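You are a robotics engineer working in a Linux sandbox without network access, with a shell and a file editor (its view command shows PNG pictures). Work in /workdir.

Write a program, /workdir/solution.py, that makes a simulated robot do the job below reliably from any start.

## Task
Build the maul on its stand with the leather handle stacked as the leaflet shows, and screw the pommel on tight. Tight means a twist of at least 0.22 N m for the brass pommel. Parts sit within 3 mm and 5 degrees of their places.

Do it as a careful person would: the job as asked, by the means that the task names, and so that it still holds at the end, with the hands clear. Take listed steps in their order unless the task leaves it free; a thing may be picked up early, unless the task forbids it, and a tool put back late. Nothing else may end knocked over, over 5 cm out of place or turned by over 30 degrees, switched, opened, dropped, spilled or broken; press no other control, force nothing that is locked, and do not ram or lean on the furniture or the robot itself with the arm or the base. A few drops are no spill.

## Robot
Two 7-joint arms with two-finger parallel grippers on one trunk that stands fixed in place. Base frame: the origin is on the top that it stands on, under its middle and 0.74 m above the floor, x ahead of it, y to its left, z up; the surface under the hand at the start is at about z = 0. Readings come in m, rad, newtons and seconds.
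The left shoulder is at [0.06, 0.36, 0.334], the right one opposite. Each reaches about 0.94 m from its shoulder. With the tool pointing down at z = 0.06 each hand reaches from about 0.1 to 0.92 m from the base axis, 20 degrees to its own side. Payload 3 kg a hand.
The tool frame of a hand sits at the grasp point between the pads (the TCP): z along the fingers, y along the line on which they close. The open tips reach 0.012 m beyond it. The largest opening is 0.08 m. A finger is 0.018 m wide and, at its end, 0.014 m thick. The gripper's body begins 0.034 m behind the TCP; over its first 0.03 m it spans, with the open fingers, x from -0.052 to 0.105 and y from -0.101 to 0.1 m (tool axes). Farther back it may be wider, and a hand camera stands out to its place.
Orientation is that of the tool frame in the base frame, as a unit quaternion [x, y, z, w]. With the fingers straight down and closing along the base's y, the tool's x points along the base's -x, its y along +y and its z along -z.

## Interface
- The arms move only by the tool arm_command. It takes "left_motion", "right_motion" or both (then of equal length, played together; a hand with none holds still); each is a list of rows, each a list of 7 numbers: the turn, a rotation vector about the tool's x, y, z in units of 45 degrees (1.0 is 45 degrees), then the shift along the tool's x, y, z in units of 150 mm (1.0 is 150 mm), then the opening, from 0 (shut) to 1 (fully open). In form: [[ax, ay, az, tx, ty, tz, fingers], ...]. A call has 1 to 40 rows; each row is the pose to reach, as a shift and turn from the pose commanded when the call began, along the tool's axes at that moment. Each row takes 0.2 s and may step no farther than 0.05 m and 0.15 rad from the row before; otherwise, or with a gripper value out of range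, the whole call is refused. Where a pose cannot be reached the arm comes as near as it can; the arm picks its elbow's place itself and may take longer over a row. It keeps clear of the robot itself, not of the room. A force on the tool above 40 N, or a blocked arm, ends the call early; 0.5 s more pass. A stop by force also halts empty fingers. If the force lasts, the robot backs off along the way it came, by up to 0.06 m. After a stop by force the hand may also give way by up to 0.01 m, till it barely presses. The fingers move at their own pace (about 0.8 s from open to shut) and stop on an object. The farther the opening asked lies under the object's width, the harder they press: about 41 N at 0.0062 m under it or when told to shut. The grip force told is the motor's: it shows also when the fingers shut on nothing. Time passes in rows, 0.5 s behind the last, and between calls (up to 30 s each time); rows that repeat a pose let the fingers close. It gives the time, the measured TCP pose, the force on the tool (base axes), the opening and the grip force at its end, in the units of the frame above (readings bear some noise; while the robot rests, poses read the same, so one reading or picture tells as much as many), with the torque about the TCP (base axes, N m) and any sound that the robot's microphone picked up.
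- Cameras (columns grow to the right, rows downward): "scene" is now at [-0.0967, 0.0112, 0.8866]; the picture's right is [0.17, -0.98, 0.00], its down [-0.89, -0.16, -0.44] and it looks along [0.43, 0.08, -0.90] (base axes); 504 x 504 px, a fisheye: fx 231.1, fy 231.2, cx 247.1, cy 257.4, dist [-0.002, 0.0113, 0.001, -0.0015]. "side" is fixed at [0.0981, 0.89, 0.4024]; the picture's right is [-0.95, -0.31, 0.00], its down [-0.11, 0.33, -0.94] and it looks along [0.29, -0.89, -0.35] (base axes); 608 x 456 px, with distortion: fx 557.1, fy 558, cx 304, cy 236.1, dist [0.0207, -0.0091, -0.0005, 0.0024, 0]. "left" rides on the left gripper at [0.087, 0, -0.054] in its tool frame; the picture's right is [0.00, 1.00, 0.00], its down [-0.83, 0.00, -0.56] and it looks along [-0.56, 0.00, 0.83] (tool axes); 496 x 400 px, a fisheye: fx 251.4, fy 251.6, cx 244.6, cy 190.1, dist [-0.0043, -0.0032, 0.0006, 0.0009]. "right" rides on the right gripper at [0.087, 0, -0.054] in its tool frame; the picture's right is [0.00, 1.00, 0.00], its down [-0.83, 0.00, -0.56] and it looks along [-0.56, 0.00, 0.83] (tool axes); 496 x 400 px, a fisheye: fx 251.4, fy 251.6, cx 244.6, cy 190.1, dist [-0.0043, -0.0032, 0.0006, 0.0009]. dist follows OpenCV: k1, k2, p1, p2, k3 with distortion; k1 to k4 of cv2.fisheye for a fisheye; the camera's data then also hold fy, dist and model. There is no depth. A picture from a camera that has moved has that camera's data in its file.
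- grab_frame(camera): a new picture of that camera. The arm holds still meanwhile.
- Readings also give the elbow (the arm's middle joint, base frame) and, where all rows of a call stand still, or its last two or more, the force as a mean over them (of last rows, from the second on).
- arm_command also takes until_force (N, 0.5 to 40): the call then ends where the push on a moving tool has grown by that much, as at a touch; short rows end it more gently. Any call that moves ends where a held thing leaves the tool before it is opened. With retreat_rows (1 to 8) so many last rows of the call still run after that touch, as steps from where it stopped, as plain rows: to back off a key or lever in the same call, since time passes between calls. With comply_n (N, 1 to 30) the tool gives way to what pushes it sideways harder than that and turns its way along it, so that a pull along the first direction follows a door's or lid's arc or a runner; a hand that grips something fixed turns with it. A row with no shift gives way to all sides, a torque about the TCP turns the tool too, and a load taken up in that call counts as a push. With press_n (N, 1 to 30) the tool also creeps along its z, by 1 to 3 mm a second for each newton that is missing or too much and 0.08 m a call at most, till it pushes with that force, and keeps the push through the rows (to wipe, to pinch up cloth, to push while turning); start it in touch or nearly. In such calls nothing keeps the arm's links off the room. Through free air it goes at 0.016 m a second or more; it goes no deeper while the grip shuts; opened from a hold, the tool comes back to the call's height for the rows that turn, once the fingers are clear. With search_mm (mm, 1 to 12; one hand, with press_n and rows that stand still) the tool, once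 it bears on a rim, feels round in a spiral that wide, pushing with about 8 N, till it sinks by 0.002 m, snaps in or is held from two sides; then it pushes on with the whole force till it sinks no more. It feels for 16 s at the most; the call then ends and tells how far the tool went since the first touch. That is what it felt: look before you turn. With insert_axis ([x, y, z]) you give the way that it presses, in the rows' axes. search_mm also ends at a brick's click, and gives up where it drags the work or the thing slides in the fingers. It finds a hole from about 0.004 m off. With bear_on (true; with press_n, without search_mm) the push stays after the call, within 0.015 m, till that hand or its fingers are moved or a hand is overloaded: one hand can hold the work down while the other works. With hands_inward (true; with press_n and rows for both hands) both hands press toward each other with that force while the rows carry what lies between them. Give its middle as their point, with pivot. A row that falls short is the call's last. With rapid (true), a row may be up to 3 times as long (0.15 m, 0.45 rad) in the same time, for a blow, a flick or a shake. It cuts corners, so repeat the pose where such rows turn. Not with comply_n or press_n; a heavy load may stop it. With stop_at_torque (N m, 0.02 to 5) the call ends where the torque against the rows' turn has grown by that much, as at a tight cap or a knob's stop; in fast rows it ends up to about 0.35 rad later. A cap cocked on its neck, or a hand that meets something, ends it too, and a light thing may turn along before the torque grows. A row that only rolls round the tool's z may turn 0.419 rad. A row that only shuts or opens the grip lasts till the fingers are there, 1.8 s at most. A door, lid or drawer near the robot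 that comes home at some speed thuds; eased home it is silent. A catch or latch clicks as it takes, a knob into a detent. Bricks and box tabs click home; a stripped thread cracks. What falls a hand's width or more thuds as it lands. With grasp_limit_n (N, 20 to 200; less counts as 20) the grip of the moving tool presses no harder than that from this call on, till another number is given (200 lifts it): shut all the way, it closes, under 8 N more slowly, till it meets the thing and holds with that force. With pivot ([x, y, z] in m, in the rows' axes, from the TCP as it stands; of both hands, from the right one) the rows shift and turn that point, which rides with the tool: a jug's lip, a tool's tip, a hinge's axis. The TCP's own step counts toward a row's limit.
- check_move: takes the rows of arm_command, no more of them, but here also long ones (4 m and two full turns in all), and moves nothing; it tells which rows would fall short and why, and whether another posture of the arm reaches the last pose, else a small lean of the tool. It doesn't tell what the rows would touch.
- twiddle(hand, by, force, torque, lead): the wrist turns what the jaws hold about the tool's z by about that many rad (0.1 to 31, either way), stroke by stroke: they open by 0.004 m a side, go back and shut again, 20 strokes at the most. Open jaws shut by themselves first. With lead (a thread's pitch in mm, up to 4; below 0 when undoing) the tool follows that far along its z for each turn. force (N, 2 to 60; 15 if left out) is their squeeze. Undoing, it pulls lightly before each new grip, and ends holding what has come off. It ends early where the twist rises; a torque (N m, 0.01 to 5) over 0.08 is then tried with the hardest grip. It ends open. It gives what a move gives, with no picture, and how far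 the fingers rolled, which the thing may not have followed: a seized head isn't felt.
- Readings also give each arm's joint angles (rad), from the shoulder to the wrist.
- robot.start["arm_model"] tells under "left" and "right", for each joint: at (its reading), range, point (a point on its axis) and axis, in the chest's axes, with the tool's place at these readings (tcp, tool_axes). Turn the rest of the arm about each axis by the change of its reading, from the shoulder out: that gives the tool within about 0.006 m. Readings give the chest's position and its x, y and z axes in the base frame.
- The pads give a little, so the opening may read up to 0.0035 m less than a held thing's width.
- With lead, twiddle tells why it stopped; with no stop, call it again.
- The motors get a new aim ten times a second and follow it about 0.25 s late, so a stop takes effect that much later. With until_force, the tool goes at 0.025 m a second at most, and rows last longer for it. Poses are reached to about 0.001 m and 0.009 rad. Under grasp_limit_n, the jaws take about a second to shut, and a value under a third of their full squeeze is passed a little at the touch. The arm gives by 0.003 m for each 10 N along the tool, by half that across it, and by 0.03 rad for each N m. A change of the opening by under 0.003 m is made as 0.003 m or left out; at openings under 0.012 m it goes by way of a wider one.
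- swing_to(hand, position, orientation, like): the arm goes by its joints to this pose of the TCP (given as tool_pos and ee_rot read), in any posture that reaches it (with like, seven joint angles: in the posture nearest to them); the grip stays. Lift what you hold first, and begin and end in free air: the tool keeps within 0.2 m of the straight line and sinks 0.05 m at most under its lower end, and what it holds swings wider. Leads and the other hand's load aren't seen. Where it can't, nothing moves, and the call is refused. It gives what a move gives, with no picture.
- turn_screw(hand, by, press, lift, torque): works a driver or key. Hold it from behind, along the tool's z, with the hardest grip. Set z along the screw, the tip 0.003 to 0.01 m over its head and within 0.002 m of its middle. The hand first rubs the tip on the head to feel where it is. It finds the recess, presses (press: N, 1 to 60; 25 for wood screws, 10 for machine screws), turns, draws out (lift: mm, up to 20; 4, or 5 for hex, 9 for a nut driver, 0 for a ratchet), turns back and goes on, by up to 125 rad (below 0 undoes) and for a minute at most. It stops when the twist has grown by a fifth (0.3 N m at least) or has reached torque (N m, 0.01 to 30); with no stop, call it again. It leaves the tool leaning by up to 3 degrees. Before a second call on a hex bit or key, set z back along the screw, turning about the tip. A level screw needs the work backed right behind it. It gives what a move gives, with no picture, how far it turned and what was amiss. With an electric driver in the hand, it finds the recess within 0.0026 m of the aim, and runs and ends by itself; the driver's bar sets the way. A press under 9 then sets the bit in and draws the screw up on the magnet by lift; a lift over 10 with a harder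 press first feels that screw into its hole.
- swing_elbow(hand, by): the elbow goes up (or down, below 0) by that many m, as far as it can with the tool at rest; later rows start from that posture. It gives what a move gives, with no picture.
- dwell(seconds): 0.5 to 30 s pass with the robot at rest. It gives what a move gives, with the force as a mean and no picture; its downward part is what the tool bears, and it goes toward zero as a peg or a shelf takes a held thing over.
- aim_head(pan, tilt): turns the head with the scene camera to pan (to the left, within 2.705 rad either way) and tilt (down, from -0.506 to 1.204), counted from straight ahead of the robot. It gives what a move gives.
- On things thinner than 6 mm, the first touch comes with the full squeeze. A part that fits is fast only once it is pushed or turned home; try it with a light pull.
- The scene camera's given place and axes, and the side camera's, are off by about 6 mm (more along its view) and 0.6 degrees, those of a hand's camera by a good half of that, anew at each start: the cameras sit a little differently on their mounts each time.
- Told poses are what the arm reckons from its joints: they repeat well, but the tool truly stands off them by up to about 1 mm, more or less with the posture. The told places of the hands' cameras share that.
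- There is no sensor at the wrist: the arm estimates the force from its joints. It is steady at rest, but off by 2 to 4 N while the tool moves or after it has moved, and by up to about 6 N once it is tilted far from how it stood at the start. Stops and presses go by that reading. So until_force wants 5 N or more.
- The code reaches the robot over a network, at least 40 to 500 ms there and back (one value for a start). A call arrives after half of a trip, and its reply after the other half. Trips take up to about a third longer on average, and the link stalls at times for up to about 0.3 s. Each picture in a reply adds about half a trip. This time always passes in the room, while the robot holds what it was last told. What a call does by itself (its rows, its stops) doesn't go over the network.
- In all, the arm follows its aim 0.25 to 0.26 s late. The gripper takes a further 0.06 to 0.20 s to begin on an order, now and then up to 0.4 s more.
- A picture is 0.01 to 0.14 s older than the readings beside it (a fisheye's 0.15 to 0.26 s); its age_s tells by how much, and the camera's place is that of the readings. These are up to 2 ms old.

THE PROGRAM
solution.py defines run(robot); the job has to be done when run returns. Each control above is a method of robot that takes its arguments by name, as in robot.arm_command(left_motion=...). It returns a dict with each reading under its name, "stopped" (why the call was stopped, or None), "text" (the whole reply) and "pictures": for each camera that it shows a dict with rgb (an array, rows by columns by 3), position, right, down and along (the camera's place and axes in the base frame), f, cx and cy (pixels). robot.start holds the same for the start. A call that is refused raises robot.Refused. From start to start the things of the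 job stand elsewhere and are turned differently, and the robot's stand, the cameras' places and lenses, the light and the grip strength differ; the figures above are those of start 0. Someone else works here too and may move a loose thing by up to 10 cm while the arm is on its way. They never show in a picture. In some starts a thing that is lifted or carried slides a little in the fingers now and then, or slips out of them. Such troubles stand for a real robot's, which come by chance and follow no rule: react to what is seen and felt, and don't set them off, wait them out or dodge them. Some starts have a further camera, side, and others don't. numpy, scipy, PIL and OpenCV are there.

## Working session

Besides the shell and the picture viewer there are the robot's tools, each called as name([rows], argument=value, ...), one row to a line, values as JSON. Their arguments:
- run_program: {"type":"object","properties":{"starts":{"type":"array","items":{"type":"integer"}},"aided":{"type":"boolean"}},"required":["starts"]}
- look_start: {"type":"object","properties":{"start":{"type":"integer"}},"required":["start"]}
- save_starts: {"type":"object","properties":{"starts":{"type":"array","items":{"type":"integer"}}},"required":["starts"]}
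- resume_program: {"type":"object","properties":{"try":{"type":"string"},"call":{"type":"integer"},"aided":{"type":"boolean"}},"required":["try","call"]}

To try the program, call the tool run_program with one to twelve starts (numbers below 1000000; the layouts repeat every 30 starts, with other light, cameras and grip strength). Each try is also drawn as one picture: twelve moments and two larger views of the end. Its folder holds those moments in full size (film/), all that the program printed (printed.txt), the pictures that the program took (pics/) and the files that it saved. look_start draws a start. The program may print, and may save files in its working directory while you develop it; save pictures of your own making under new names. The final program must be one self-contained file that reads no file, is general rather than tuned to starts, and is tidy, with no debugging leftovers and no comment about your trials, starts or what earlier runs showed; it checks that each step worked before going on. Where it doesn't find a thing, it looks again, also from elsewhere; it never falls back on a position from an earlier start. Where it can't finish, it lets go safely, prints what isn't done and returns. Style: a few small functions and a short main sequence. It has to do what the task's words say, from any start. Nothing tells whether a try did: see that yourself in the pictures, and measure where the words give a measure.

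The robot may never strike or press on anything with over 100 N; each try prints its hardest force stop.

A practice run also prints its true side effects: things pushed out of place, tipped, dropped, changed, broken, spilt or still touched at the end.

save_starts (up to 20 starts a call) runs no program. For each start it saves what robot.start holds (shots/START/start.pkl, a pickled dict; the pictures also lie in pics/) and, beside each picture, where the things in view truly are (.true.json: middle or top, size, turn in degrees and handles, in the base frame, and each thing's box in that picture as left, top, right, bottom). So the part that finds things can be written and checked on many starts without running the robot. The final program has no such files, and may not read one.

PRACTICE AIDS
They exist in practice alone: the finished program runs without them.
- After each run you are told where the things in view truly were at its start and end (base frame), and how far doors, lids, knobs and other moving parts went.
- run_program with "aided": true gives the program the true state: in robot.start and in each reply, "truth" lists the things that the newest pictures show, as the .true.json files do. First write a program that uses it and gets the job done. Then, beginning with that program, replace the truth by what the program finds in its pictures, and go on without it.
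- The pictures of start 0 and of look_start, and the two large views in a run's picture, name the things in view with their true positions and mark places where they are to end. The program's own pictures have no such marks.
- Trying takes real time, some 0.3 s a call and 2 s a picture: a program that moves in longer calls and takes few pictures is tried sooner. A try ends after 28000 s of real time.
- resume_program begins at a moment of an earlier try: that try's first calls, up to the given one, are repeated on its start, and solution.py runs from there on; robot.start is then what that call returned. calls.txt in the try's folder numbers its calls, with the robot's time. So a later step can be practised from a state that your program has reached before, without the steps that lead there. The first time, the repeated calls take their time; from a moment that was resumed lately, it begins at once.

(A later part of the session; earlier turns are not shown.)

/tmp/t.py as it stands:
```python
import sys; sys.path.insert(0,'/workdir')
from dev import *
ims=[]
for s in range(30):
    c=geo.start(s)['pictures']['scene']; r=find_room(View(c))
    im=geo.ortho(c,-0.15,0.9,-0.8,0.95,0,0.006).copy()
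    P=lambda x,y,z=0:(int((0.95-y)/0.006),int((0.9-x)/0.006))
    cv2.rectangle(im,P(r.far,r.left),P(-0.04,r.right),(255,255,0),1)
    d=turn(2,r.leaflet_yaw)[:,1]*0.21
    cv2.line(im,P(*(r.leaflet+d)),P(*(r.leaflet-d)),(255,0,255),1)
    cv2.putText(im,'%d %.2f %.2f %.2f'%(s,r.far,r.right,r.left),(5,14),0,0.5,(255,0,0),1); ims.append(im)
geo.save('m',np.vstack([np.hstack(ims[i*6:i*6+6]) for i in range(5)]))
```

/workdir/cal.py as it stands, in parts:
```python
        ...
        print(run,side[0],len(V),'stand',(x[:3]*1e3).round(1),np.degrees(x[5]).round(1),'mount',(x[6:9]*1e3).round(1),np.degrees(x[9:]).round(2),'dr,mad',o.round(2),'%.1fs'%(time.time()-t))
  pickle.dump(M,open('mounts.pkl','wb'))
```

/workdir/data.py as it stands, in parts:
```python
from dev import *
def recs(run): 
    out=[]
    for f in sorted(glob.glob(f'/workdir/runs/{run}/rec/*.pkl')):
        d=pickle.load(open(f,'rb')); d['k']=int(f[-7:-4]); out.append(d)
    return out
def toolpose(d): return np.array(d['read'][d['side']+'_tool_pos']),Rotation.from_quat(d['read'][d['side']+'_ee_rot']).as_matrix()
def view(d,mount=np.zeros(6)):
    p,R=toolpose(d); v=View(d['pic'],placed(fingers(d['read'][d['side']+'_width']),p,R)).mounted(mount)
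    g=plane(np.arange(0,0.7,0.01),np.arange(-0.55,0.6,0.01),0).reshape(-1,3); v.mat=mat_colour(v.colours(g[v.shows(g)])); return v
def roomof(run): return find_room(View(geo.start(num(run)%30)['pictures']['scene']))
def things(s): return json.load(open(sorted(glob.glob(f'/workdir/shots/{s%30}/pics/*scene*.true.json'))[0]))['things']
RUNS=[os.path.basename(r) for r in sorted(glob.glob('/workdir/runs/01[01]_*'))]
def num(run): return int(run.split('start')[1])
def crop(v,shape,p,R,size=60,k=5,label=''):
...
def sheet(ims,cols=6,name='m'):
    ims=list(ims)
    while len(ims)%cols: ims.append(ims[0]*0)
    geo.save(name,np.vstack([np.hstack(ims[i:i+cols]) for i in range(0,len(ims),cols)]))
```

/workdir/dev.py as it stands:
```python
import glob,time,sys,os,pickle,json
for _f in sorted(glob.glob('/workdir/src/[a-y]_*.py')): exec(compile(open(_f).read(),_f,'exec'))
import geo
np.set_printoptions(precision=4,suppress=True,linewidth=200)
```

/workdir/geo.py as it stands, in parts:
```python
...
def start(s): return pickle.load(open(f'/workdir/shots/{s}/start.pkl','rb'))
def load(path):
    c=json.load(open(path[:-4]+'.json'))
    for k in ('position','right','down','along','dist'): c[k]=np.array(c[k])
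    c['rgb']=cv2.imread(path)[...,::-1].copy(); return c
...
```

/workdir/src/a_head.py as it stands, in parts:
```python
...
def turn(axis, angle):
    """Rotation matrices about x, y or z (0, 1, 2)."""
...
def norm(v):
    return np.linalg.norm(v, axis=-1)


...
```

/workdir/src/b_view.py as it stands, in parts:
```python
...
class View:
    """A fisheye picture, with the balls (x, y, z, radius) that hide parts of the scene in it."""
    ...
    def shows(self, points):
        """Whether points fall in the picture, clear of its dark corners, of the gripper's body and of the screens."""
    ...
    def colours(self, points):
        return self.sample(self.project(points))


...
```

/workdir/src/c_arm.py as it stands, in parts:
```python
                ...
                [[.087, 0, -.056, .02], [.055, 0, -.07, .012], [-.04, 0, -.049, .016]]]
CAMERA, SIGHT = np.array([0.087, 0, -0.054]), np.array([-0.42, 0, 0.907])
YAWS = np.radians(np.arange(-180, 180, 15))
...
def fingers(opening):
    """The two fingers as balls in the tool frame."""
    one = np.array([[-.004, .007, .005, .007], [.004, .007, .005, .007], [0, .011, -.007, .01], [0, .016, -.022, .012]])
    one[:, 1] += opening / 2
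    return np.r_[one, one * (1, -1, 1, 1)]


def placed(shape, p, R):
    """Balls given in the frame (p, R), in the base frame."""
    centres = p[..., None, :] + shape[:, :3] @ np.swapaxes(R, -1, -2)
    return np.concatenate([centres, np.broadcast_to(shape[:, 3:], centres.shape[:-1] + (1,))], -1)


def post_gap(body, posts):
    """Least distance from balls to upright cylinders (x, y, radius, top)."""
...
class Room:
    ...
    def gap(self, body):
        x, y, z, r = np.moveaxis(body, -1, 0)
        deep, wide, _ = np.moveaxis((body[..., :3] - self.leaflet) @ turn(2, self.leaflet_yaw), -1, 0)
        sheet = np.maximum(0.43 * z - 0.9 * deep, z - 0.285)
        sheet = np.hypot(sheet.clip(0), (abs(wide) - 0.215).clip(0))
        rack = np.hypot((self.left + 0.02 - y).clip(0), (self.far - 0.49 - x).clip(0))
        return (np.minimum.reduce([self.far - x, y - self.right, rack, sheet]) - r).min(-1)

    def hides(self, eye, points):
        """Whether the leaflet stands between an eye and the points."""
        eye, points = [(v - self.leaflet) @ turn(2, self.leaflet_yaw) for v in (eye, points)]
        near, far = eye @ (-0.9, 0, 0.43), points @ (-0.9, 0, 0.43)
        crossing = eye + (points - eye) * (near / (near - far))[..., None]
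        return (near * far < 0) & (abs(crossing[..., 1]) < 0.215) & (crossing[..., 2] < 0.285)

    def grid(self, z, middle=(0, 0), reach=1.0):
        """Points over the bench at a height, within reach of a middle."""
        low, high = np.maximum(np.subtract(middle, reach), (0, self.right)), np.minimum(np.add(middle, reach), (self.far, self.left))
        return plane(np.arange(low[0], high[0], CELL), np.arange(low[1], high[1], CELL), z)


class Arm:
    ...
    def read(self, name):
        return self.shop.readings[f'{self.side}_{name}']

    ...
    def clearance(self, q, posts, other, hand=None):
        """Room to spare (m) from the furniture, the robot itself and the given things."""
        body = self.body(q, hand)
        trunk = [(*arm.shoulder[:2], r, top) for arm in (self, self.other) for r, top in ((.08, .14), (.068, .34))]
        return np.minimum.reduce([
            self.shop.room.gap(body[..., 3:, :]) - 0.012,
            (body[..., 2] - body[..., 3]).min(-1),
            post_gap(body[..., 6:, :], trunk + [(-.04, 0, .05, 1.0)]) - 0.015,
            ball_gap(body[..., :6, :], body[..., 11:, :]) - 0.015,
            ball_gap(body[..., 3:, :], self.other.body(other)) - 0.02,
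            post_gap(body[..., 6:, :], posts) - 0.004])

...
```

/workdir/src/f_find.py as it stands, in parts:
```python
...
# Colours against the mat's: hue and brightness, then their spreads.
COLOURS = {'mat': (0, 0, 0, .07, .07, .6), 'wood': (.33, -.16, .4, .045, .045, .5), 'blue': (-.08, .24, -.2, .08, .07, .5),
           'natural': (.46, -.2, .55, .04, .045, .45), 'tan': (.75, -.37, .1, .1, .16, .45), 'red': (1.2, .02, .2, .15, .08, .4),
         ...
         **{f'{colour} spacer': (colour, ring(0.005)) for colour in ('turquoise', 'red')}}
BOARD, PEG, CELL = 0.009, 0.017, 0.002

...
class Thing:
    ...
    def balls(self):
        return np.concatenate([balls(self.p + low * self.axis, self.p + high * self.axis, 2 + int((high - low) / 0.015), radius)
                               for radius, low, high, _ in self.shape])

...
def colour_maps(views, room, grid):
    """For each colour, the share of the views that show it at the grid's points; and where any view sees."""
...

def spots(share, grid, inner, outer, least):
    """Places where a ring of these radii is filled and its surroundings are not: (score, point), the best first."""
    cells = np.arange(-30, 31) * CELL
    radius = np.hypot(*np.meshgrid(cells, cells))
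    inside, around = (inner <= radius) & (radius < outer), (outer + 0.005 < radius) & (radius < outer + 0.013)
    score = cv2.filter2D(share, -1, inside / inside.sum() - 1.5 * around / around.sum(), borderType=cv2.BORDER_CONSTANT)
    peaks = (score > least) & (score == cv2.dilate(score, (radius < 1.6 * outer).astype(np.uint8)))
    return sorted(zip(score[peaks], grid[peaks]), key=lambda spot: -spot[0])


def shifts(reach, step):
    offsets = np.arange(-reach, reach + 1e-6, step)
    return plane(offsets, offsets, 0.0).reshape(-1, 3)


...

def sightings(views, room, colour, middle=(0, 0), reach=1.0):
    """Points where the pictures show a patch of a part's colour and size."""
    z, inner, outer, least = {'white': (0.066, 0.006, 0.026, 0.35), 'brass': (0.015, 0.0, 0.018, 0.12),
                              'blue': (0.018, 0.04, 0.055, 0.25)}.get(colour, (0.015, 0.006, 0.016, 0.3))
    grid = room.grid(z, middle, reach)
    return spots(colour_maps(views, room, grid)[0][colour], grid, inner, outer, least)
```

```bash
cd /workdir && cat t.py solution.py geo.py; ls runs; nproc; free -g; python3 - <<'E'
from data import *
for t in things(0): print({k:v for k,v in t.items() if k!='box'})
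E
```

```text
from cal import *
NAME=lambda n:n.replace('leather ','').replace('maul ','').replace('brass ','').replace('steel ','')
for run in RUNS:
    room=roomof(run); V=[view(d) for d in recs(run)[:6]]; T=things(num(run)); t0=time.time(); print(run)
    for colour in ('blue','white','brass','steel','black','tan','natural','turquoise','red'):
        out=[]
        for s,p in sightings(V,room,colour):
            t=min(T,key=lambda t:norm(np.array(t['centre'][:2])-p[:2])); e=norm(np.array(t['centre'][:2])-p[:2])
            n=NAME(t['name']) if e<0.02 else '??%s'%p[:2].round(2)
            if colour=='brass':
                F=[fit(V,k,p) for k in('rod','bolster','pommel')]; n+=' '+' '.join('%.2f'%f.score for f in F)
            out.append('%s %.2f e%.0f'%(n,s,e*1e3) if colour in('brass','blue','white','steel') or e>0.008 or s<0.6 or colour not in n else '.')
        print('  ',colour,' | '.join(out),end='' if colour not in('white','brass') else '\n')
    print('  %.0fs'%(time.time()-t0))
import sys; sys.path.insert(0,'/workdir')
from aid import *
def run(robot):
    robot=Rec(robot,60,500); S=Shop(robot); S.setup(0)
    a=S.right; a.opening=0.0
    ok=a.move(a.p-0.025*UP,until_force=6,step=0.004); print(ok,a.p,a.q)
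    def roll(angle,step,dz=0,**kw):
        n=int(np.ceil(abs(angle)/step)); rows=[[0,0,angle*k/n/(np.pi/4),0,0,dz*k/n/0.15,a.opening/0.08] for k in range(1,n+1)]
        q=a.q[6]; r=S.call('arm_command',right_motion=rows,**kw); print('roll %.2f'%(a.q[6]-q),a.p,a.read('ft_torque'),a.read('contact_force'),r['stopped'],r['time'])
        return r['stopped']
    for k,room in enumerate((1.5,4.6,4.6,4.6,1.7)):
        roll(room,0.4,dz=room*0.0015/2/np.pi)
        if k<4: a.grip(0.046); roll(-4.6,0.41); a.grip(0.0)
    for k in range(19):
        roll(0.15,0.05); print([l for l in S.last['text'].split('\n') if 'sound' in l or 'hear' in l or 'crack' in l],a.read('grasp_force'))
        if abs(a.read('ft_torque')[2])>1.3: break
    a.grip(0.06); a.look()
import numpy as np, cv2, json, pickle
def rays(c, uv):
    uv = np.asarray(uv, float).reshape(-1, 2)
    K = np.array([[c['f'],0,c['cx']],[0,c.get('fy',c['f']),c['cy']],[0,0,1.]])
    if c.get('model')=='fisheye':
        x = (uv - [K[0,2],K[1,2]])/[K[0,0],K[1,1]]
        td = np.linalg.norm(x,axis=1); t = td.copy(); k=c['dist']
        for _ in range(8): t = td/(1+k[0]*t**2+k[1]*t**4+k[2]*t**6+k[3]*t**8)
        d = np.c_[x/np.maximum(td,1e-9)[:,None]*np.sin(t)[:,None], np.cos(t)]
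    else:
        x = cv2.undistortPoints(uv[:,None], K, np.array(c['dist']))[:,0]
        d = np.c_[x, np.ones(len(x))]; d/=np.linalg.norm(d,axis=1)[:,None]
    return d @ np.array([c['right'],c['down'],c['along']])
def project(c, P):
    P = np.asarray(P,float); sh=P.shape[:-1]
    d = (P.reshape(-1,3)-c['position']) @ np.array([c['right'],c['down'],c['along']]).T
    K = np.array([[c['f'],0,c['cx']],[0,c.get('fy',c['f']),c['cy']],[0,0,1.]])
    if c.get('model')=='fisheye':
        r = np.hypot(d[:,0],d[:,1]); t=np.arctan2(r,d[:,2]); k=c['dist']
        td = t*(1+k[0]*t**2+k[1]*t**4+k[2]*t**6+k[3]*t**8)
        uv = d[:,:2]*(td/np.maximum(r,1e-12))[:,None]*[K[0,0],K[1,1]]+[K[0,2],K[1,2]]
    else:
        uv = cv2.projectPoints(d,np.zeros(3),np.zeros(3),K,np.array(c['dist']))[0][:,0]
    return uv.reshape(*sh,2)
def onz(c, uv, z):
    d = rays(c,uv); return c['position'] + d*((z-c['position'][2])/d[:,2])[:,None]
def tri(cs, uvs):
    A=np.zeros((3,3)); b=np.zeros(3)
    for c,uv in zip(cs,uvs):
        d=rays(c,uv)[0]; M=np.eye(3)-np.outer(d,d); A+=M; b+=M@c['position']
    return np.linalg.solve(A,b)
def ortho(c, x0,x1,y0,y1,z,res):
    xs=np.arange(x1,x0,-res); ys=np.arange(y1,y0,-res)
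    X,Y=np.meshgrid(xs,ys,indexing='ij')
    uv=project(c,np.stack([X,Y,np.full_like(X,z)],-1)).astype(np.float32)
    return cv2.remap(c['rgb'],uv[...,0],uv[...,1],cv2.INTER_CUBIC)
def start(s): return pickle.load(open(f'/workdir/shots/{s}/start.pkl','rb'))
def load(path):
    c=json.load(open(path[:-4]+'.json'))
    for k in ('position','right','down','along','dist'): c[k]=np.array(c[k])
    c['rgb']=cv2.imread(path)[...,::-1].copy(); return c
def save(name, rgb, k=1):
    if k!=1: rgb=cv2.resize(rgb,None,fx=k,fy=k,interpolation=cv2.INTER_CUBIC)
    cv2.imwrite('/workdir/v/'+name+'.png', rgb[...,::-1])
003_start16
004_start0
005_start0
006_start0
007_start0
008_start0
009_start0
010_start0
010_start16
010_start3
011_start10
011_start14
011_start17
011_start19
011_start21
011_start23
011_start24
011_start25
011_start26
011_start5
011_start6
011_start8
012_start17
013_start0
014_start0
015_start0
016_start0
017_start0
018_start0
2
               total        used        free      shared  buff/cache   available
Mem:               3           0           3           0           0           3
Swap:              0           0           0
{'name': 'maul stand', 'centre': [0.351, 0.009, 0.013], 'size': [0.11, 0.11, 0.025], 'yaw': -153.0, 'tilt': 0, 'foot_top_z': [0.0, 0.025]}
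{'name': 'maul rod', 'centre': [0.348, 0.41, 0.113], 'size': [0.044, 0.051, 0.207], 'yaw': 13.0, 'tilt': 0, 'foot_top_z': [0.009, 0.216]}
{'name': 'maul head', 'centre': [0.396, 0.223, 0.044], 'size': [0.055, 0.055, 0.07], 'yaw': 44.0, 'tilt': 0, 'foot_top_z': [0.009, 0.079]}
{'name': 'brass bolster', 'centre': [0.42, 0.302, 0.015], 'size': [0.042, 0.042, 0.011], 'yaw': -80.0, 'tilt': 0, 'foot_top_z': [0.009, 0.02]}
{'name': 'black leather disc', 'centre': [0.161, -0.158, 0.006], 'size': [0.033, 0.033, 0.012], 'yaw': 16.0, 'tilt': 0, 'foot_top_z': [0.0, 0.012]}
{'name': 'turquoise leather spacer', 'centre': [0.251, 0.349, 0.02], 'size': [0.033, 0.033, 0.005], 'yaw': -91.0, 'tilt': 0, 'foot_top_z': [0.017, 0.022]}
{'name': 'tan leather disc', 'centre': [0.407, -0.202, 0.015], 'size': [0.033, 0.033, 0.012], 'yaw': -15.0, 'tilt': 0, 'foot_top_z': [0.009, 0.021]}
{'name': 'natural leather disc', 'centre': [0.25, 0.209, 0.015], 'size': [0.033, 0.033, 0.012], 'yaw': -91.0, 'tilt': 0, 'foot_top_z': [0.009, 0.021]}
{'name': 'red leather spacer', 'centre': [0.26, -0.18, 0.02], 'size': [0.033, 0.033, 0.005], 'yaw': -90.0, 'tilt': 0, 'foot_top_z': [0.017, 0.022]}
{'name': 'tan leather disc', 'centre': [0.421, 0.403, 0.015], 'size': [0.033, 0.033, 0.012], 'yaw': 78.0, 'tilt': 0, 'foot_top_z': [0.009, 0.021]}
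{'name': 'red leather spacer', 'centre': [0.33, -0.39, 0.02], 'size': [0.033, 0.033, 0.005], 'yaw': -90.0, 'tilt': 0, 'foot_top_z': [0.017, 0.022]}
{'name': 'natural leather disc', 'centre': [0.369, -0.15, 0.015], 'size': [0.033, 0.033, 0.012], 'yaw': 174.0, 'tilt': 0, 'foot_top_z': [0.009, 0.021]}
{'name': 'tan leather disc', 'centre': [0.165, -0.251, 0.006], 'size': [0.033, 0.033, 0.012], 'yaw': 180.0, 'tilt': 0, 'foot_top_z': [0.0, 0.012]}
{'name': 'turquoise leather spacer', 'centre': [0.33, -0.32, 0.02], 'size': [0.033, 0.033, 0.005], 'yaw': -90.0, 'tilt': 0, 'foot_top_z': [0.017, 0.022]}
{'name': 'black leather disc', 'centre': [0.273, 0.414, 0.015], 'size': [0.033, 0.033, 0.012], 'yaw': -57.0, 'tilt': 0, 'foot_top_z': [0.009, 0.021]}
{'name': 'steel washer', 'centre': [0.26, -0.25, 0.019], 'size': [0.033, 0.033, 0.003], 'yaw': -90.0, 'tilt': 0, 'foot_top_z': [0.017, 0.02]}
```

View /workdir/start0/pics/000_scene.png

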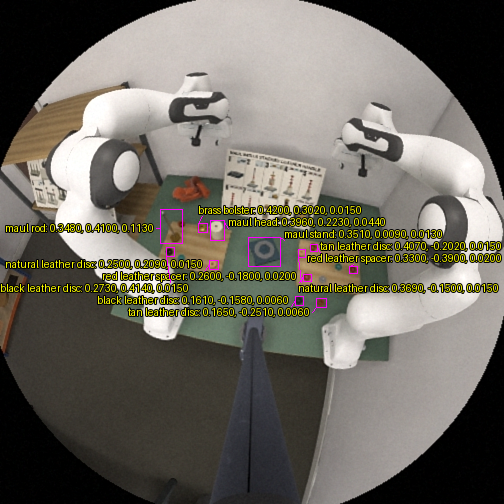

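```bash
cd /workdir && cat > t2.py <<'E'
from data import *
ims=[]
for run in RUNS:
    room=roomof(run); best_=None
    R=turn(2,room.leaflet_yaw)
    u=np.linspace(0.215,-0.215,520); h=np.linspace(0.30,0.0,360)
    H,U=np.meshgrid(h,u,indexing='ij')
    P=room.leaflet+np.stack([0.43*H,U,0.9*H],-1)@R.T
    for d in recs(run):
        v=View(d['pic']); s=v.shows(P[::20,::20].reshape(-1,3)).mean()/norm(v.p-P[250,260])
        if best_ is None or s>best_[0]: best_=(s,v)
    im=best_[1].colours(P).clip(0,255).astype(np.uint8).copy(); cv2.putText(im,run,(3,13),0,0.5,(255,0,0),1); ims.append(im)
sheet(ims[:12],3)
E
python3 t2.py
```

```text
(no output)
```

View /workdir/v/m.png

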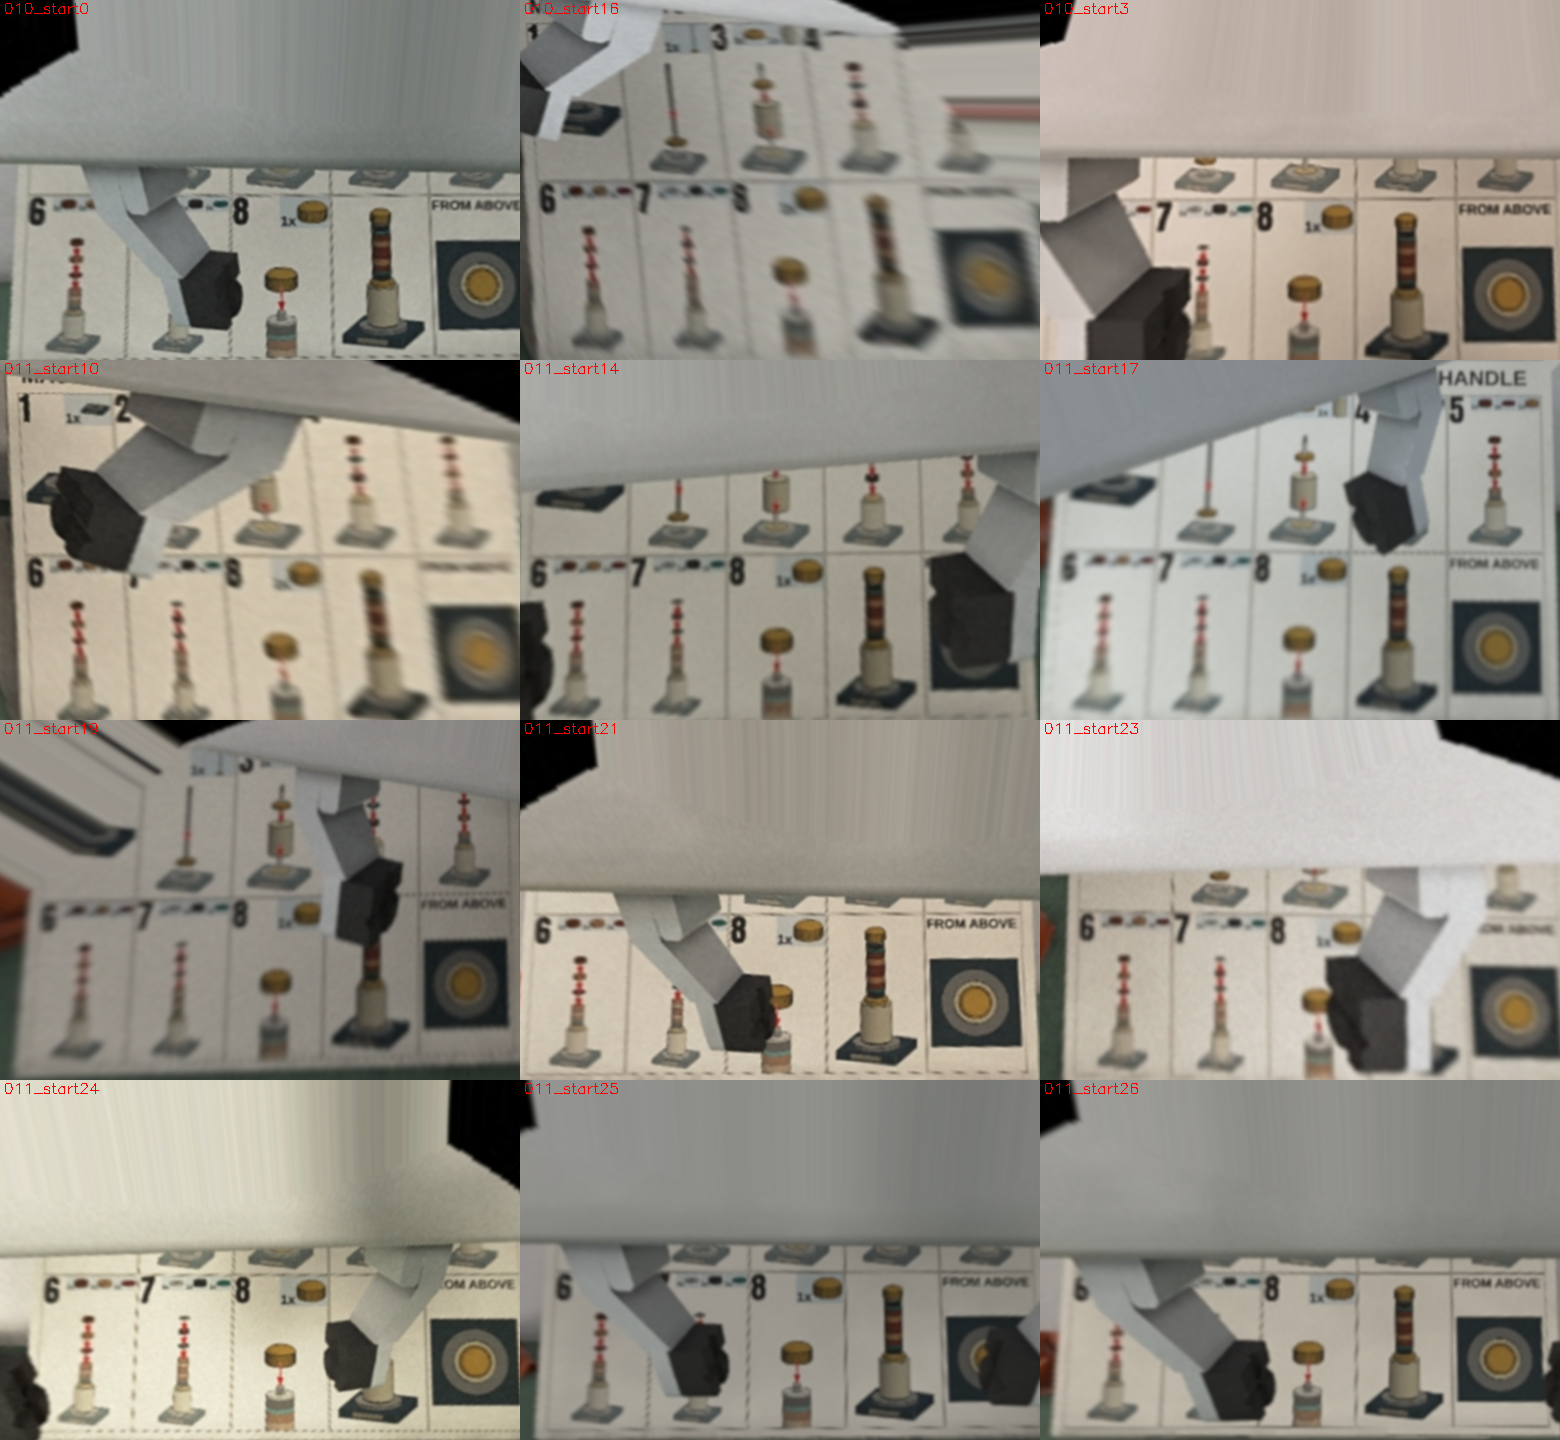

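```bash
cd /workdir; cat > t2.py <<'E'
from data import *
print(len({tuple(t['name'] for t in things(s)) for s in range(30)}))
P=np.array([t['centre'] for s in range(30) for t in things(s)]); print(P.min(0),P.max(0))
P=np.array([t['centre'] for s in range(30) for t in things(s) if 'stand' in t['name']]); print(P.min(0),P.max(0))
PAL=np.array([(40,110,60),(170,140,80),(0,0,255),(255,220,160),(200,100,20),(255,0,0),(0,255,255),(255,255,0),(0,0,0),(150,150,170),(255,255,255)],float)
ims=[]
for run in RUNS:
    room=roomof(run); V=[view(d) for d in recs(run)[:6]]; st=things(num(run))[0]
    g=room.grid(0.02,st['centre'][:2],0.1); m,seen=colour_maps(V,room,g)
    S=np.stack(list(m.values()),-1); im=S@PAL+(1-S.sum(-1,keepdims=True))*(255,0,255)
    v=min([v for v in V if v.shows(np.array([st['centre']]))[0]],key=lambda v:norm(v.p-st['centre']))
    ims+=[cv2.resize(x.clip(0,255).astype(np.uint8),(200,200)) for x in (im,v.colours(g))]
    pts=np.r_[st['centre'][:2],0.018]+np.array([[.047,.047,0],[-.047,.047,0],[.047,-.047,0],[-.047,-.047,0],[.05,0,0],[0,.05,0]])@turn(2,np.radians(st['yaw'])).T
    c=np.median(v.colours(pts),0); print(run,(hue(c)-hue(v.mat)).round(2),np.log((c.max()+4)/(v.mat[1]+4)).round(2),end='; ')
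sheet(ims,6)
E
python3 t2.py
```

```text
1
[ 0.033 -0.555 -0.015] [0.587 0.711 0.113]
[ 0.257 -0.196  0.013] [0.37  0.099 0.013]
010_start0 [0.01 0.25] -0.25; 010_start16 [-0.08  0.25] -0.28; 010_start3 [0.03 0.21] -0.11; 011_start10 [-0.06  0.27] -0.33; 011_start14 [0.03 0.24] -0.09; 011_start17 [-0.02  0.24] -0.16; 011_start19 [0.04 0.23] -0.05; 011_start21 [0.01 0.16] -0.23; 011_start23 [0.   0.18] -0.28; 011_start24 [-0.09  0.22] -0.3; 011_start25 [-0.05  0.22] -0.25; 011_start26 [0.01 0.21] -0.07; 011_start5 [-0.05  0.23] -0.26; 011_start6 [-0.03  0.23] -0.27; 011_start8 [-0.07  0.23] -0.29; 
```

View /workdir/v/m.png

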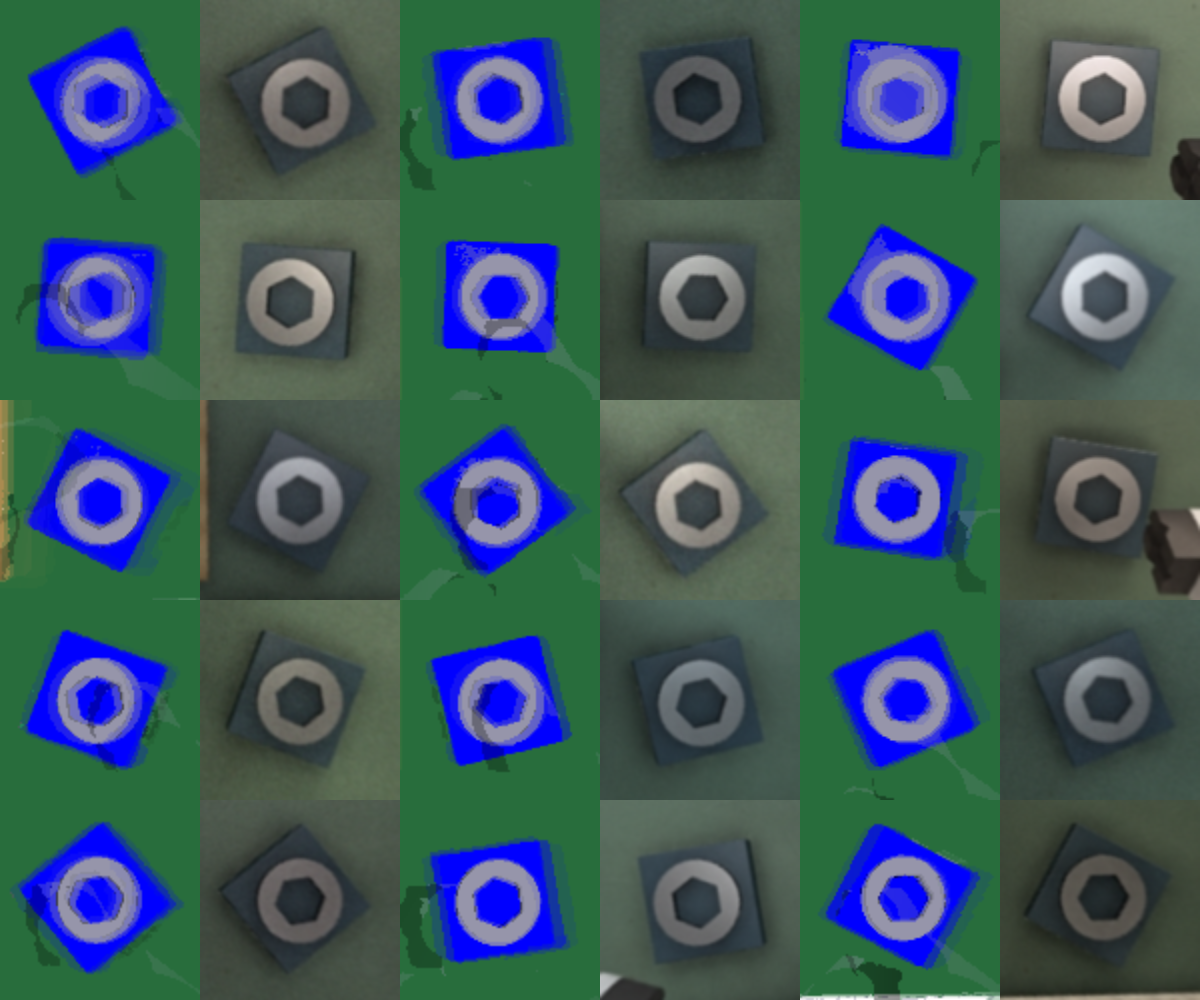

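```bash
cd /workdir && python3 - <<'E'
s=open('src/f_find.py').read()
a=s.index('def spots('); b=s.index('def shifts(')
s=s[:a]+s[b:]
a=s.index('def sightings(')
s=s[:a]+'''def sightings(views, room, colour, middle=(0, 0), reach=1.0):
    """Patches of a part's colour and size with bare bench around them: (score, point), the best first."""
    z, inner, outer, least = PATCHES.get(colour, (0.017, 0.006, 0.016, 0.25))
    grid = room.grid(z, middle, reach)
    shares, seen = colour_maps(views, room, grid)
    cells = np.arange(-45, 46) * CELL
    radius = np.hypot(*np.meshgrid(cells, cells))
    inside, around = (inner <= radius) & (radius < outer), abs(radius - 1.35 * outer - 0.005) < 0.004
    clutter = seen - shares['mat'] - shares['wood'] + shares[colour]
    score = cv2.filter2D(shares[colour], -1, inside / inside.sum()) - 0.6 * cv2.filter2D(clutter, -1, around / around.sum())
    score = cv2.GaussianBlur(score, None, 1) * room.holds(grid)
    found = []
    while score.max() > least and len(found) < 8:
        found.append((score.max(), grid.reshape(-1, 3)[score.argmax()]))
        score[norm(grid - found[-1][1]) < 1.9 * outer] = 0
    return found
'''
s=s.replace("BOARD, PEG, CELL","""# Height, inner and outer radius and least score of the colour patches unlike a disc's.
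PATCHES = {'white': (0.07, 0.007, 0.025, 0.2), 'brass': (0.017, 0.0, 0.018, 0.12), 'blue': (0.018, 0.044, 0.056, 0.3)}
BOARD, PEG, CELL""").replace("'blue': (-.08, .24, -.2, .08, .07, .5)","'blue': (-.03, .23, -.2, .08, .06, .5)")
open('src/f_find.py','w').write(s)
s=open('src/c_arm.py').read()
s=s.replace('''    def hides(self''','''    def holds(self, points, margin=0.015):
        """Whether points lie over the open bench."""
        return self.gap(points[..., None, [0, 1, 2, 2]] * (1, 1, 0, 0)) > margin

    def hides(self''')
open('src/c_arm.py','w').write(s)
s=open('data.py').read()
s=s.replace("v=View(d['pic'],placed(fingers(d['read'][d['side']+'_width']),p,R))","v=View(d['pic'],np.r_[placed(fingers(d['read'][d['side']+'_width']+0.004)*(1,1,1,1.35),p,R),BASES])").replace("def recs(","BASES=np.concatenate([balls((.06,.36,.0),(.06,.36,.34),6,.085),balls((.06,-.36,.0),(.06,-.36,.34),6,.085),balls((-.04,0,0),(-.04,0,.4),8,.06)])\ndef recs(")
open('data.py','w').write(s)
E
cat > t.py <<'E'
from cal import *
NAME=lambda n:n.replace('leather ','').replace('maul ','').replace('brass ','').replace('steel ','')
KEY=dict(blue='stand',white='head',steel='washer')
for run in RUNS:
    room=roomof(run); V=[view(d) for d in recs(run)[:6]]; T=things(num(run)); t0=time.time(); print(run[4:],end=' ')
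    for colour in ('blue','white','brass','steel','black','tan','natural','turquoise','red'):
        true=[t for t in T if KEY.get(colour,colour) in t['name'] or colour=='brass' and 'rod' in t['name']]; good=[];bad=[]
        for s,p in sightings(V,room,colour):
            t=min(true,key=lambda t:norm(np.array(t['centre'][:2])-p[:2])); e=norm(np.array(t['centre'][:2])-p[:2])
            (good if e<0.02 else bad).append('%.0f'%(s*100)+('e%.0f'%(e*1e3) if 0.02>e>0.006 else '' if e<0.02 or s<0.4 or colour=='brass' else '%s'%p[:2].round(2)))
        print('|',colour[:3],','.join(good),('MISS' if len(good)<len(true) and colour!='brass' else '')+(' x'+','.join(bad) if bad else ''),end=' ')
    print(' %.0fs'%(time.time()-t0))
E
python3 t.py
```

```text
start0 | blu 82  | whi 82  x28 | bra 87,83  x88 | ste 79  x64[ 0.06 -0.28],58[0.11 0.32],50[ 0.   -0.28],47[0.07 0.44],43[0.  0.3],43[ 0.03 -0.28],41[ 0.75 -0.27] | bla 84,71  x45[0.67 0.61],38 | tan 93,87,84 MISS x40[0.68 0.46],35,33,31,29 | nat 80,72  | tur 72,71  | red 70,68   4s
start16 | blu 85  | whi 76  | bra 93  x93,70 | ste 82  x66[ 0.07 -0.28],50[ 0.   -0.28],47[0.11 0.32],41[ 0.04 -0.28],40,38,38 | bla 84e7,78  x31,30,30,29,28,27 | tan 90,85,78e8 MISS x41[0.68 0.51],40,33,31,27 | nat 80,70  | tur 84,80  | red 82,78   3s
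start3 | blu 76  | whi 43  | bra 89  x87,55 | ste 83  x60[ 0.06 -0.28],54[ 0.   -0.28],51[0.11 0.32],41[0.71 0.57],41[0.06 0.44],33,33 | bla 85,82  x71[0.68 0.57],55[0.28 0.57],51[0.03 0.57],51[0.   0.57],45[0.06 0.57],42[0.19 0.57] | tan 91,89,89 MISS x40[0.68 0.41],36,29,29,27 | nat 85,70  | tur 78,77  | red 78,75   4s
start10 | blu 76  | whi 87  | bra 78  x85,43 | ste 80  x55[0.11 0.32],54[ 0.06 -0.28],53[ 0.   -0.28],51[ 0.03 -0.28],43[ 0.73 -0.12],38,37 | bla 79,79  x60[0.68 0.66],44[ 0.55 -0.42],43[0.03 0.  ],33,29,29 | tan 88,81,76 MISS x41[0.69 0.5 ],37,35,32,29 | nat 87e7,79e7  | tur 79,76  | red 74,63e6   4s
start14 | blu 87  | whi 80  x24 | bra 84,82e7  x88 | ste 86  x56[ 0.06 -0.28],55[0.11 0.32],54[0.06 0.44],53[ 0.   -0.28],47[ 0.03 -0.28],40[ 0.7  -0.53],38 | bla 87,78  x41[0.08 0.67],40[ 0.04 -0.  ],38,38,36,30 | tan 89,82,80e6 MISS x38,34,30,27,26 | nat 91,80e6  | tur 82,73e7  | red 79,76   4s
start17 | blu 82  | whi 91  x36,21 | bra 86  x93,58 | ste 83  x60[ 0.06 -0.28],58[0.06 0.44],55[ 0.   -0.28],52[0.11 0.32],48[ 0.03 -0.28],38,29 | bla 84,83  x43[ 0.64 -0.41],36,35,32,29,28 | tan 93,91e6,89 MISS x42[0.63 0.51],41[0.55 0.54],36,30,28 | nat 90,85  | tur 81,79  | red 77,69   3s
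start19 | blu 84  | whi 87  | bra 84,84  x96 | ste 83  x54[0.11 0.32],52[ 0.11 -0.32],46[ 0.  -0.3],36,33,33,30 | bla 84,83  x70[0.67 0.47],59[0.09 0.47],49[0.27 0.47],45[0.24 0.47],45[0.19 0.47],45[0.16 0.47] | tan 91,90,84 MISS x35,31,29,29,26 | nat 92,78  | tur 83,79  | red 75,73   3s
start21 | blu 84  | whi 82  | bra 84,76  x91 | ste 81  x58[0.07 0.44],54[ 0.07 -0.28],52[ 0.   -0.28],47[ 0.03 -0.28],46[0.11 0.32],34,31 | bla 78,73  x49[0.   0.66],45[0.28 0.66],44[0.05 0.66],41[0.09 0.66],39,38 | tan 90,81,71e8 MISS x42[0.68 0.51],39,35,31,26 | nat 88,41  | tur 81,76  | red 73,70   3s
start23 | blu 85  | whi 86  x37,26 | bra 87  x92,51 | ste 85  x57[ 0.06 -0.28],51[ 0.   -0.28],46[0.07 0.44],38,34,31,30 | bla 87,78  x52[0.05 0.57],52[0.02 0.57],46[0.28 0.57],43[0.66 0.57],38,36 | tan 88,77,74 MISS x40,32,32,31,30 | nat 92,84  | tur 86,83  | red 84,81   4s
start24 | blu 88  | whi 82  x47[0.05 0.63] | bra 93  x93,61 | ste 85  x64[ 0.06 -0.28],55[ 0.   -0.28],44[0.11 0.32],43[ 0.03 -0.28],43[0.07 0.44],33 | bla 84,79  x42[0.04 0.  ],40,31 | tan 91,87,84 MISS x39,34,32,31,27 | nat 94,88  | tur 84,81  | red 82,77   3s
start25 | blu 87  | whi 84  | bra 94,72  x91 | ste 73  x65[ 0.06 -0.28],53[ 0.   -0.28],51[0.11 0.32],42[ 0.03 -0.28],36,33,30 | bla 81,77  x45[ 0.04 -0.01],32 | tan 93,90,87 MISS x40[0.68 0.51],38,35,32,29 | nat 89,89  | tur 86,83  | red 83,78   3s
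start26 | blu 87  | whi 90e6  | bra 90  x94,57 | ste 83  x64[0.06 0.44],59[ 0.07 -0.27],51[ 0.   -0.28],51[0.11 0.32],47[ 0.03 -0.28],36,34 | bla 77,76e9  x74[ 0.61 -0.47],57[ 0.53 -0.45],38,33,30,27 | tan 92e6,89,88 MISS x46[0.61 0.54],42[0.68 0.51],34,34,26 | nat 93,92  | tur 79,77  | red 76,72   3s
start5 | blu 85  | whi 70  x30 | bra 83,79  x96 | ste 81  x56[ 0.07 -0.28],54[ 0.   -0.28],48[0.11 0.32],46[ 0.03 -0.28],34,32,29 | bla 82,43e6  x34,34,31,26 | tan 92,91,79 MISS x41[0.68 0.51],33,33,29 | nat 90,82  | tur 84,70  | red 84,76   3s
start6 | blu 87  | whi 83  x21 | bra 86  x94,52 | ste 82  x63[ 0.06 -0.28],60[0.07 0.44],52[ 0.   -0.28],46[0.11 0.32],46[ 0.73 -0.41],43[ 0.03 -0.28],41[ 0.73 -0.28] | bla 80,78  x61[ 0.63 -0.23],49[0.28 0.67],45[0.07 0.67],45[0.04 0.67],45[0.   0.67],44[0.16 0.67] | tan 89,83,80 MISS x39,36,34,28,26 | nat 91,66  | tur 81,81  | red 78,76   4s
start8 | blu 87  | whi 87  x43[0.12 0.67] | bra 91  x81,56 | ste 85  x65[ 0.07 -0.28],63[0.06 0.44],55[ 0.   -0.28],53[0.11 0.32],46[ 0.03 -0.28],35,32 | bla 79,43  x40[0.29 0.67],29 | tan 93,92,90 MISS x41[0.68 0.51],32,31,27,26 | nat 91,82e9  | tur 87,85  | red 84,82   4s
```

```bash
cd /workdir && python3 - <<'E'
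s=open('src/f_find.py').read()
s=s.replace("clutter = seen - shares['mat']","clutter = 0.5 + 0.5 * seen - shares['mat']")
open('src/f_find.py','w').write(s)
s=open('src/c_arm.py').read()
s=s.replace('''        return self.gap(points[..., None, [0, 1, 2, 2]] * (1, 1, 0, 0)) > margin
''','''        spots = points[..., None, [0, 1, 2, 2]] * (1, 1, 0, 0)
        edge = np.minimum(points[..., 0], self.left - points[..., 1])
        return np.minimum.reduce([self.gap(spots), post_gap(spots, TRUNK), edge]) > margin
''')
s=s.replace('''        trunk = [(*arm.shoulder[:2], r, top) for arm in (self, self.other) for r, top in ((.08, .14), (.068, .34))]
''','').replace("trunk + [(-.04, 0, .05, 1.0)]","TRUNK")
s=s.replace("CAMERA, SIGHT =","TRUNK = [(.06, y, radius, top) for y in (-.36, .36) for radius, top in ((.08, .14), (.068, .34))] + [(-.04, 0, .05, 1.0)]\nCAMERA, SIGHT =")
open('src/c_arm.py','w').write(s)
E
python3 - <<'E'
from cal import *
print({tuple(np.round(np.add(geo.start(s)['arm_model']['left']['point'][0],geo.start(s)['chest position']),2)) for s in range(30)})
d=sorted((min(norm(np.array(t['centre'][:2])-(.06,y)) for y in(.36,-.36)).round(3),s,t['name']) for s in range(30) for t in things(s)); print(d[:6])
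d=sorted((round(t['centre'][0],3),s,t['name']) for s in range(30) for t in things(s)); print(d[:6])
for run in RUNS[3:6]: print(run,[(d['k'],d['tag'][5:]) for d in recs(run)[14:]])
E
```

```text
{(np.float64(0.06), np.float64(0.36), np.float64(0.33))}
[(np.float64(0.13), 14, 'tan leather disc'), (np.float64(0.131), 8, 'black leather disc'), (np.float64(0.136), 9, 'tan leather disc'), (np.float64(0.137), 20, 'tan leather disc'), (np.float64(0.137), 25, 'tan leather disc'), (np.float64(0.139), 10, 'tan leather disc')]
[(0.033, 27, 'black leather disc'), (0.091, 16, 'black leather disc'), (0.097, 29, 'black leather disc'), (0.098, 25, 'tan leather disc'), (0.1, 17, 'black leather disc'), (0.112, 12, 'black leather disc')]
011_start10 [(35, 'look_at<rodview'), (37, 'look_at<rodview'), (39, 'pregrasp'), (43, 'pregrasp'), (46, 'pregrasp'), (49, 'pregrasp'), (52, 'pregrasp')]
011_start14 [(35, 'look_at<rodview'), (38, 'pregrasp'), (42, 'pregrasp'), (45, 'pregrasp')]
011_start17 [(35, 'look_at<rodview'), (37, 'look_at<rodview'), (40, 'pregrasp'), (43, 'pregrasp'), (47, 'pregrasp'), (49, 'pregrasp')]
```

```bash
cd /workdir && sed -i 's/edge = np.minimum(points\[..., 0\], self.left/edge = np.minimum(points[..., 0] + 0.04, self.left/; s/np.maximum(np.subtract(middle, reach), (0, self.right))/np.maximum(np.subtract(middle, reach), (-0.04, self.right))/' src/c_arm.py && cat > t2.py <<'E'
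from cal import *
M=pickle.load(open('mounts.pkl','rb')); ims=[]
def kindof(n): return n.replace('leather ','').replace('maul ','').replace('brass ','').replace('steel ','')
for run in RUNS[3:]:
    room=roomof(run); T=things(num(run))
    for d in recs(run):
        if d['tag']!='look<pregrasp' and not d['tag'].endswith('pregrasp'): continue
        v=view(d,M[run,d['side']]); p,R=toolpose(d); aim=p+0.05*-UP
        t=min(T,key=lambda t:norm(np.array(t['centre'][:2])-aim[:2])); k=kindof(t['name']); c=np.array(t['centre']); t0=time.time()
        S=sightings([v],room,KINDS[k][0],c[:2],0.06)
        if not S: print(run,k,'NONE'); continue
        s,pt=min(S,key=lambda s:norm(s[1]-c)); f=fit([v],k,pt); mid=(f.p+f.top)/2
        ims.append(crop(v,f.shape,f.p,f.R,label='%s %s\ntilt %d/%.0f sp%.2f fit%.2f\n%s %.1fs'%(run[9:],k,t['tilt'],np.degrees(f.tilt),s,f.score,((mid-c)*1e3).round(1),time.time()-t0)))
print(len(ims)); sheet(ims[:30],6); sheet(ims[30:],6,'m2')
E
python3 t2.py
```

```text
57
```

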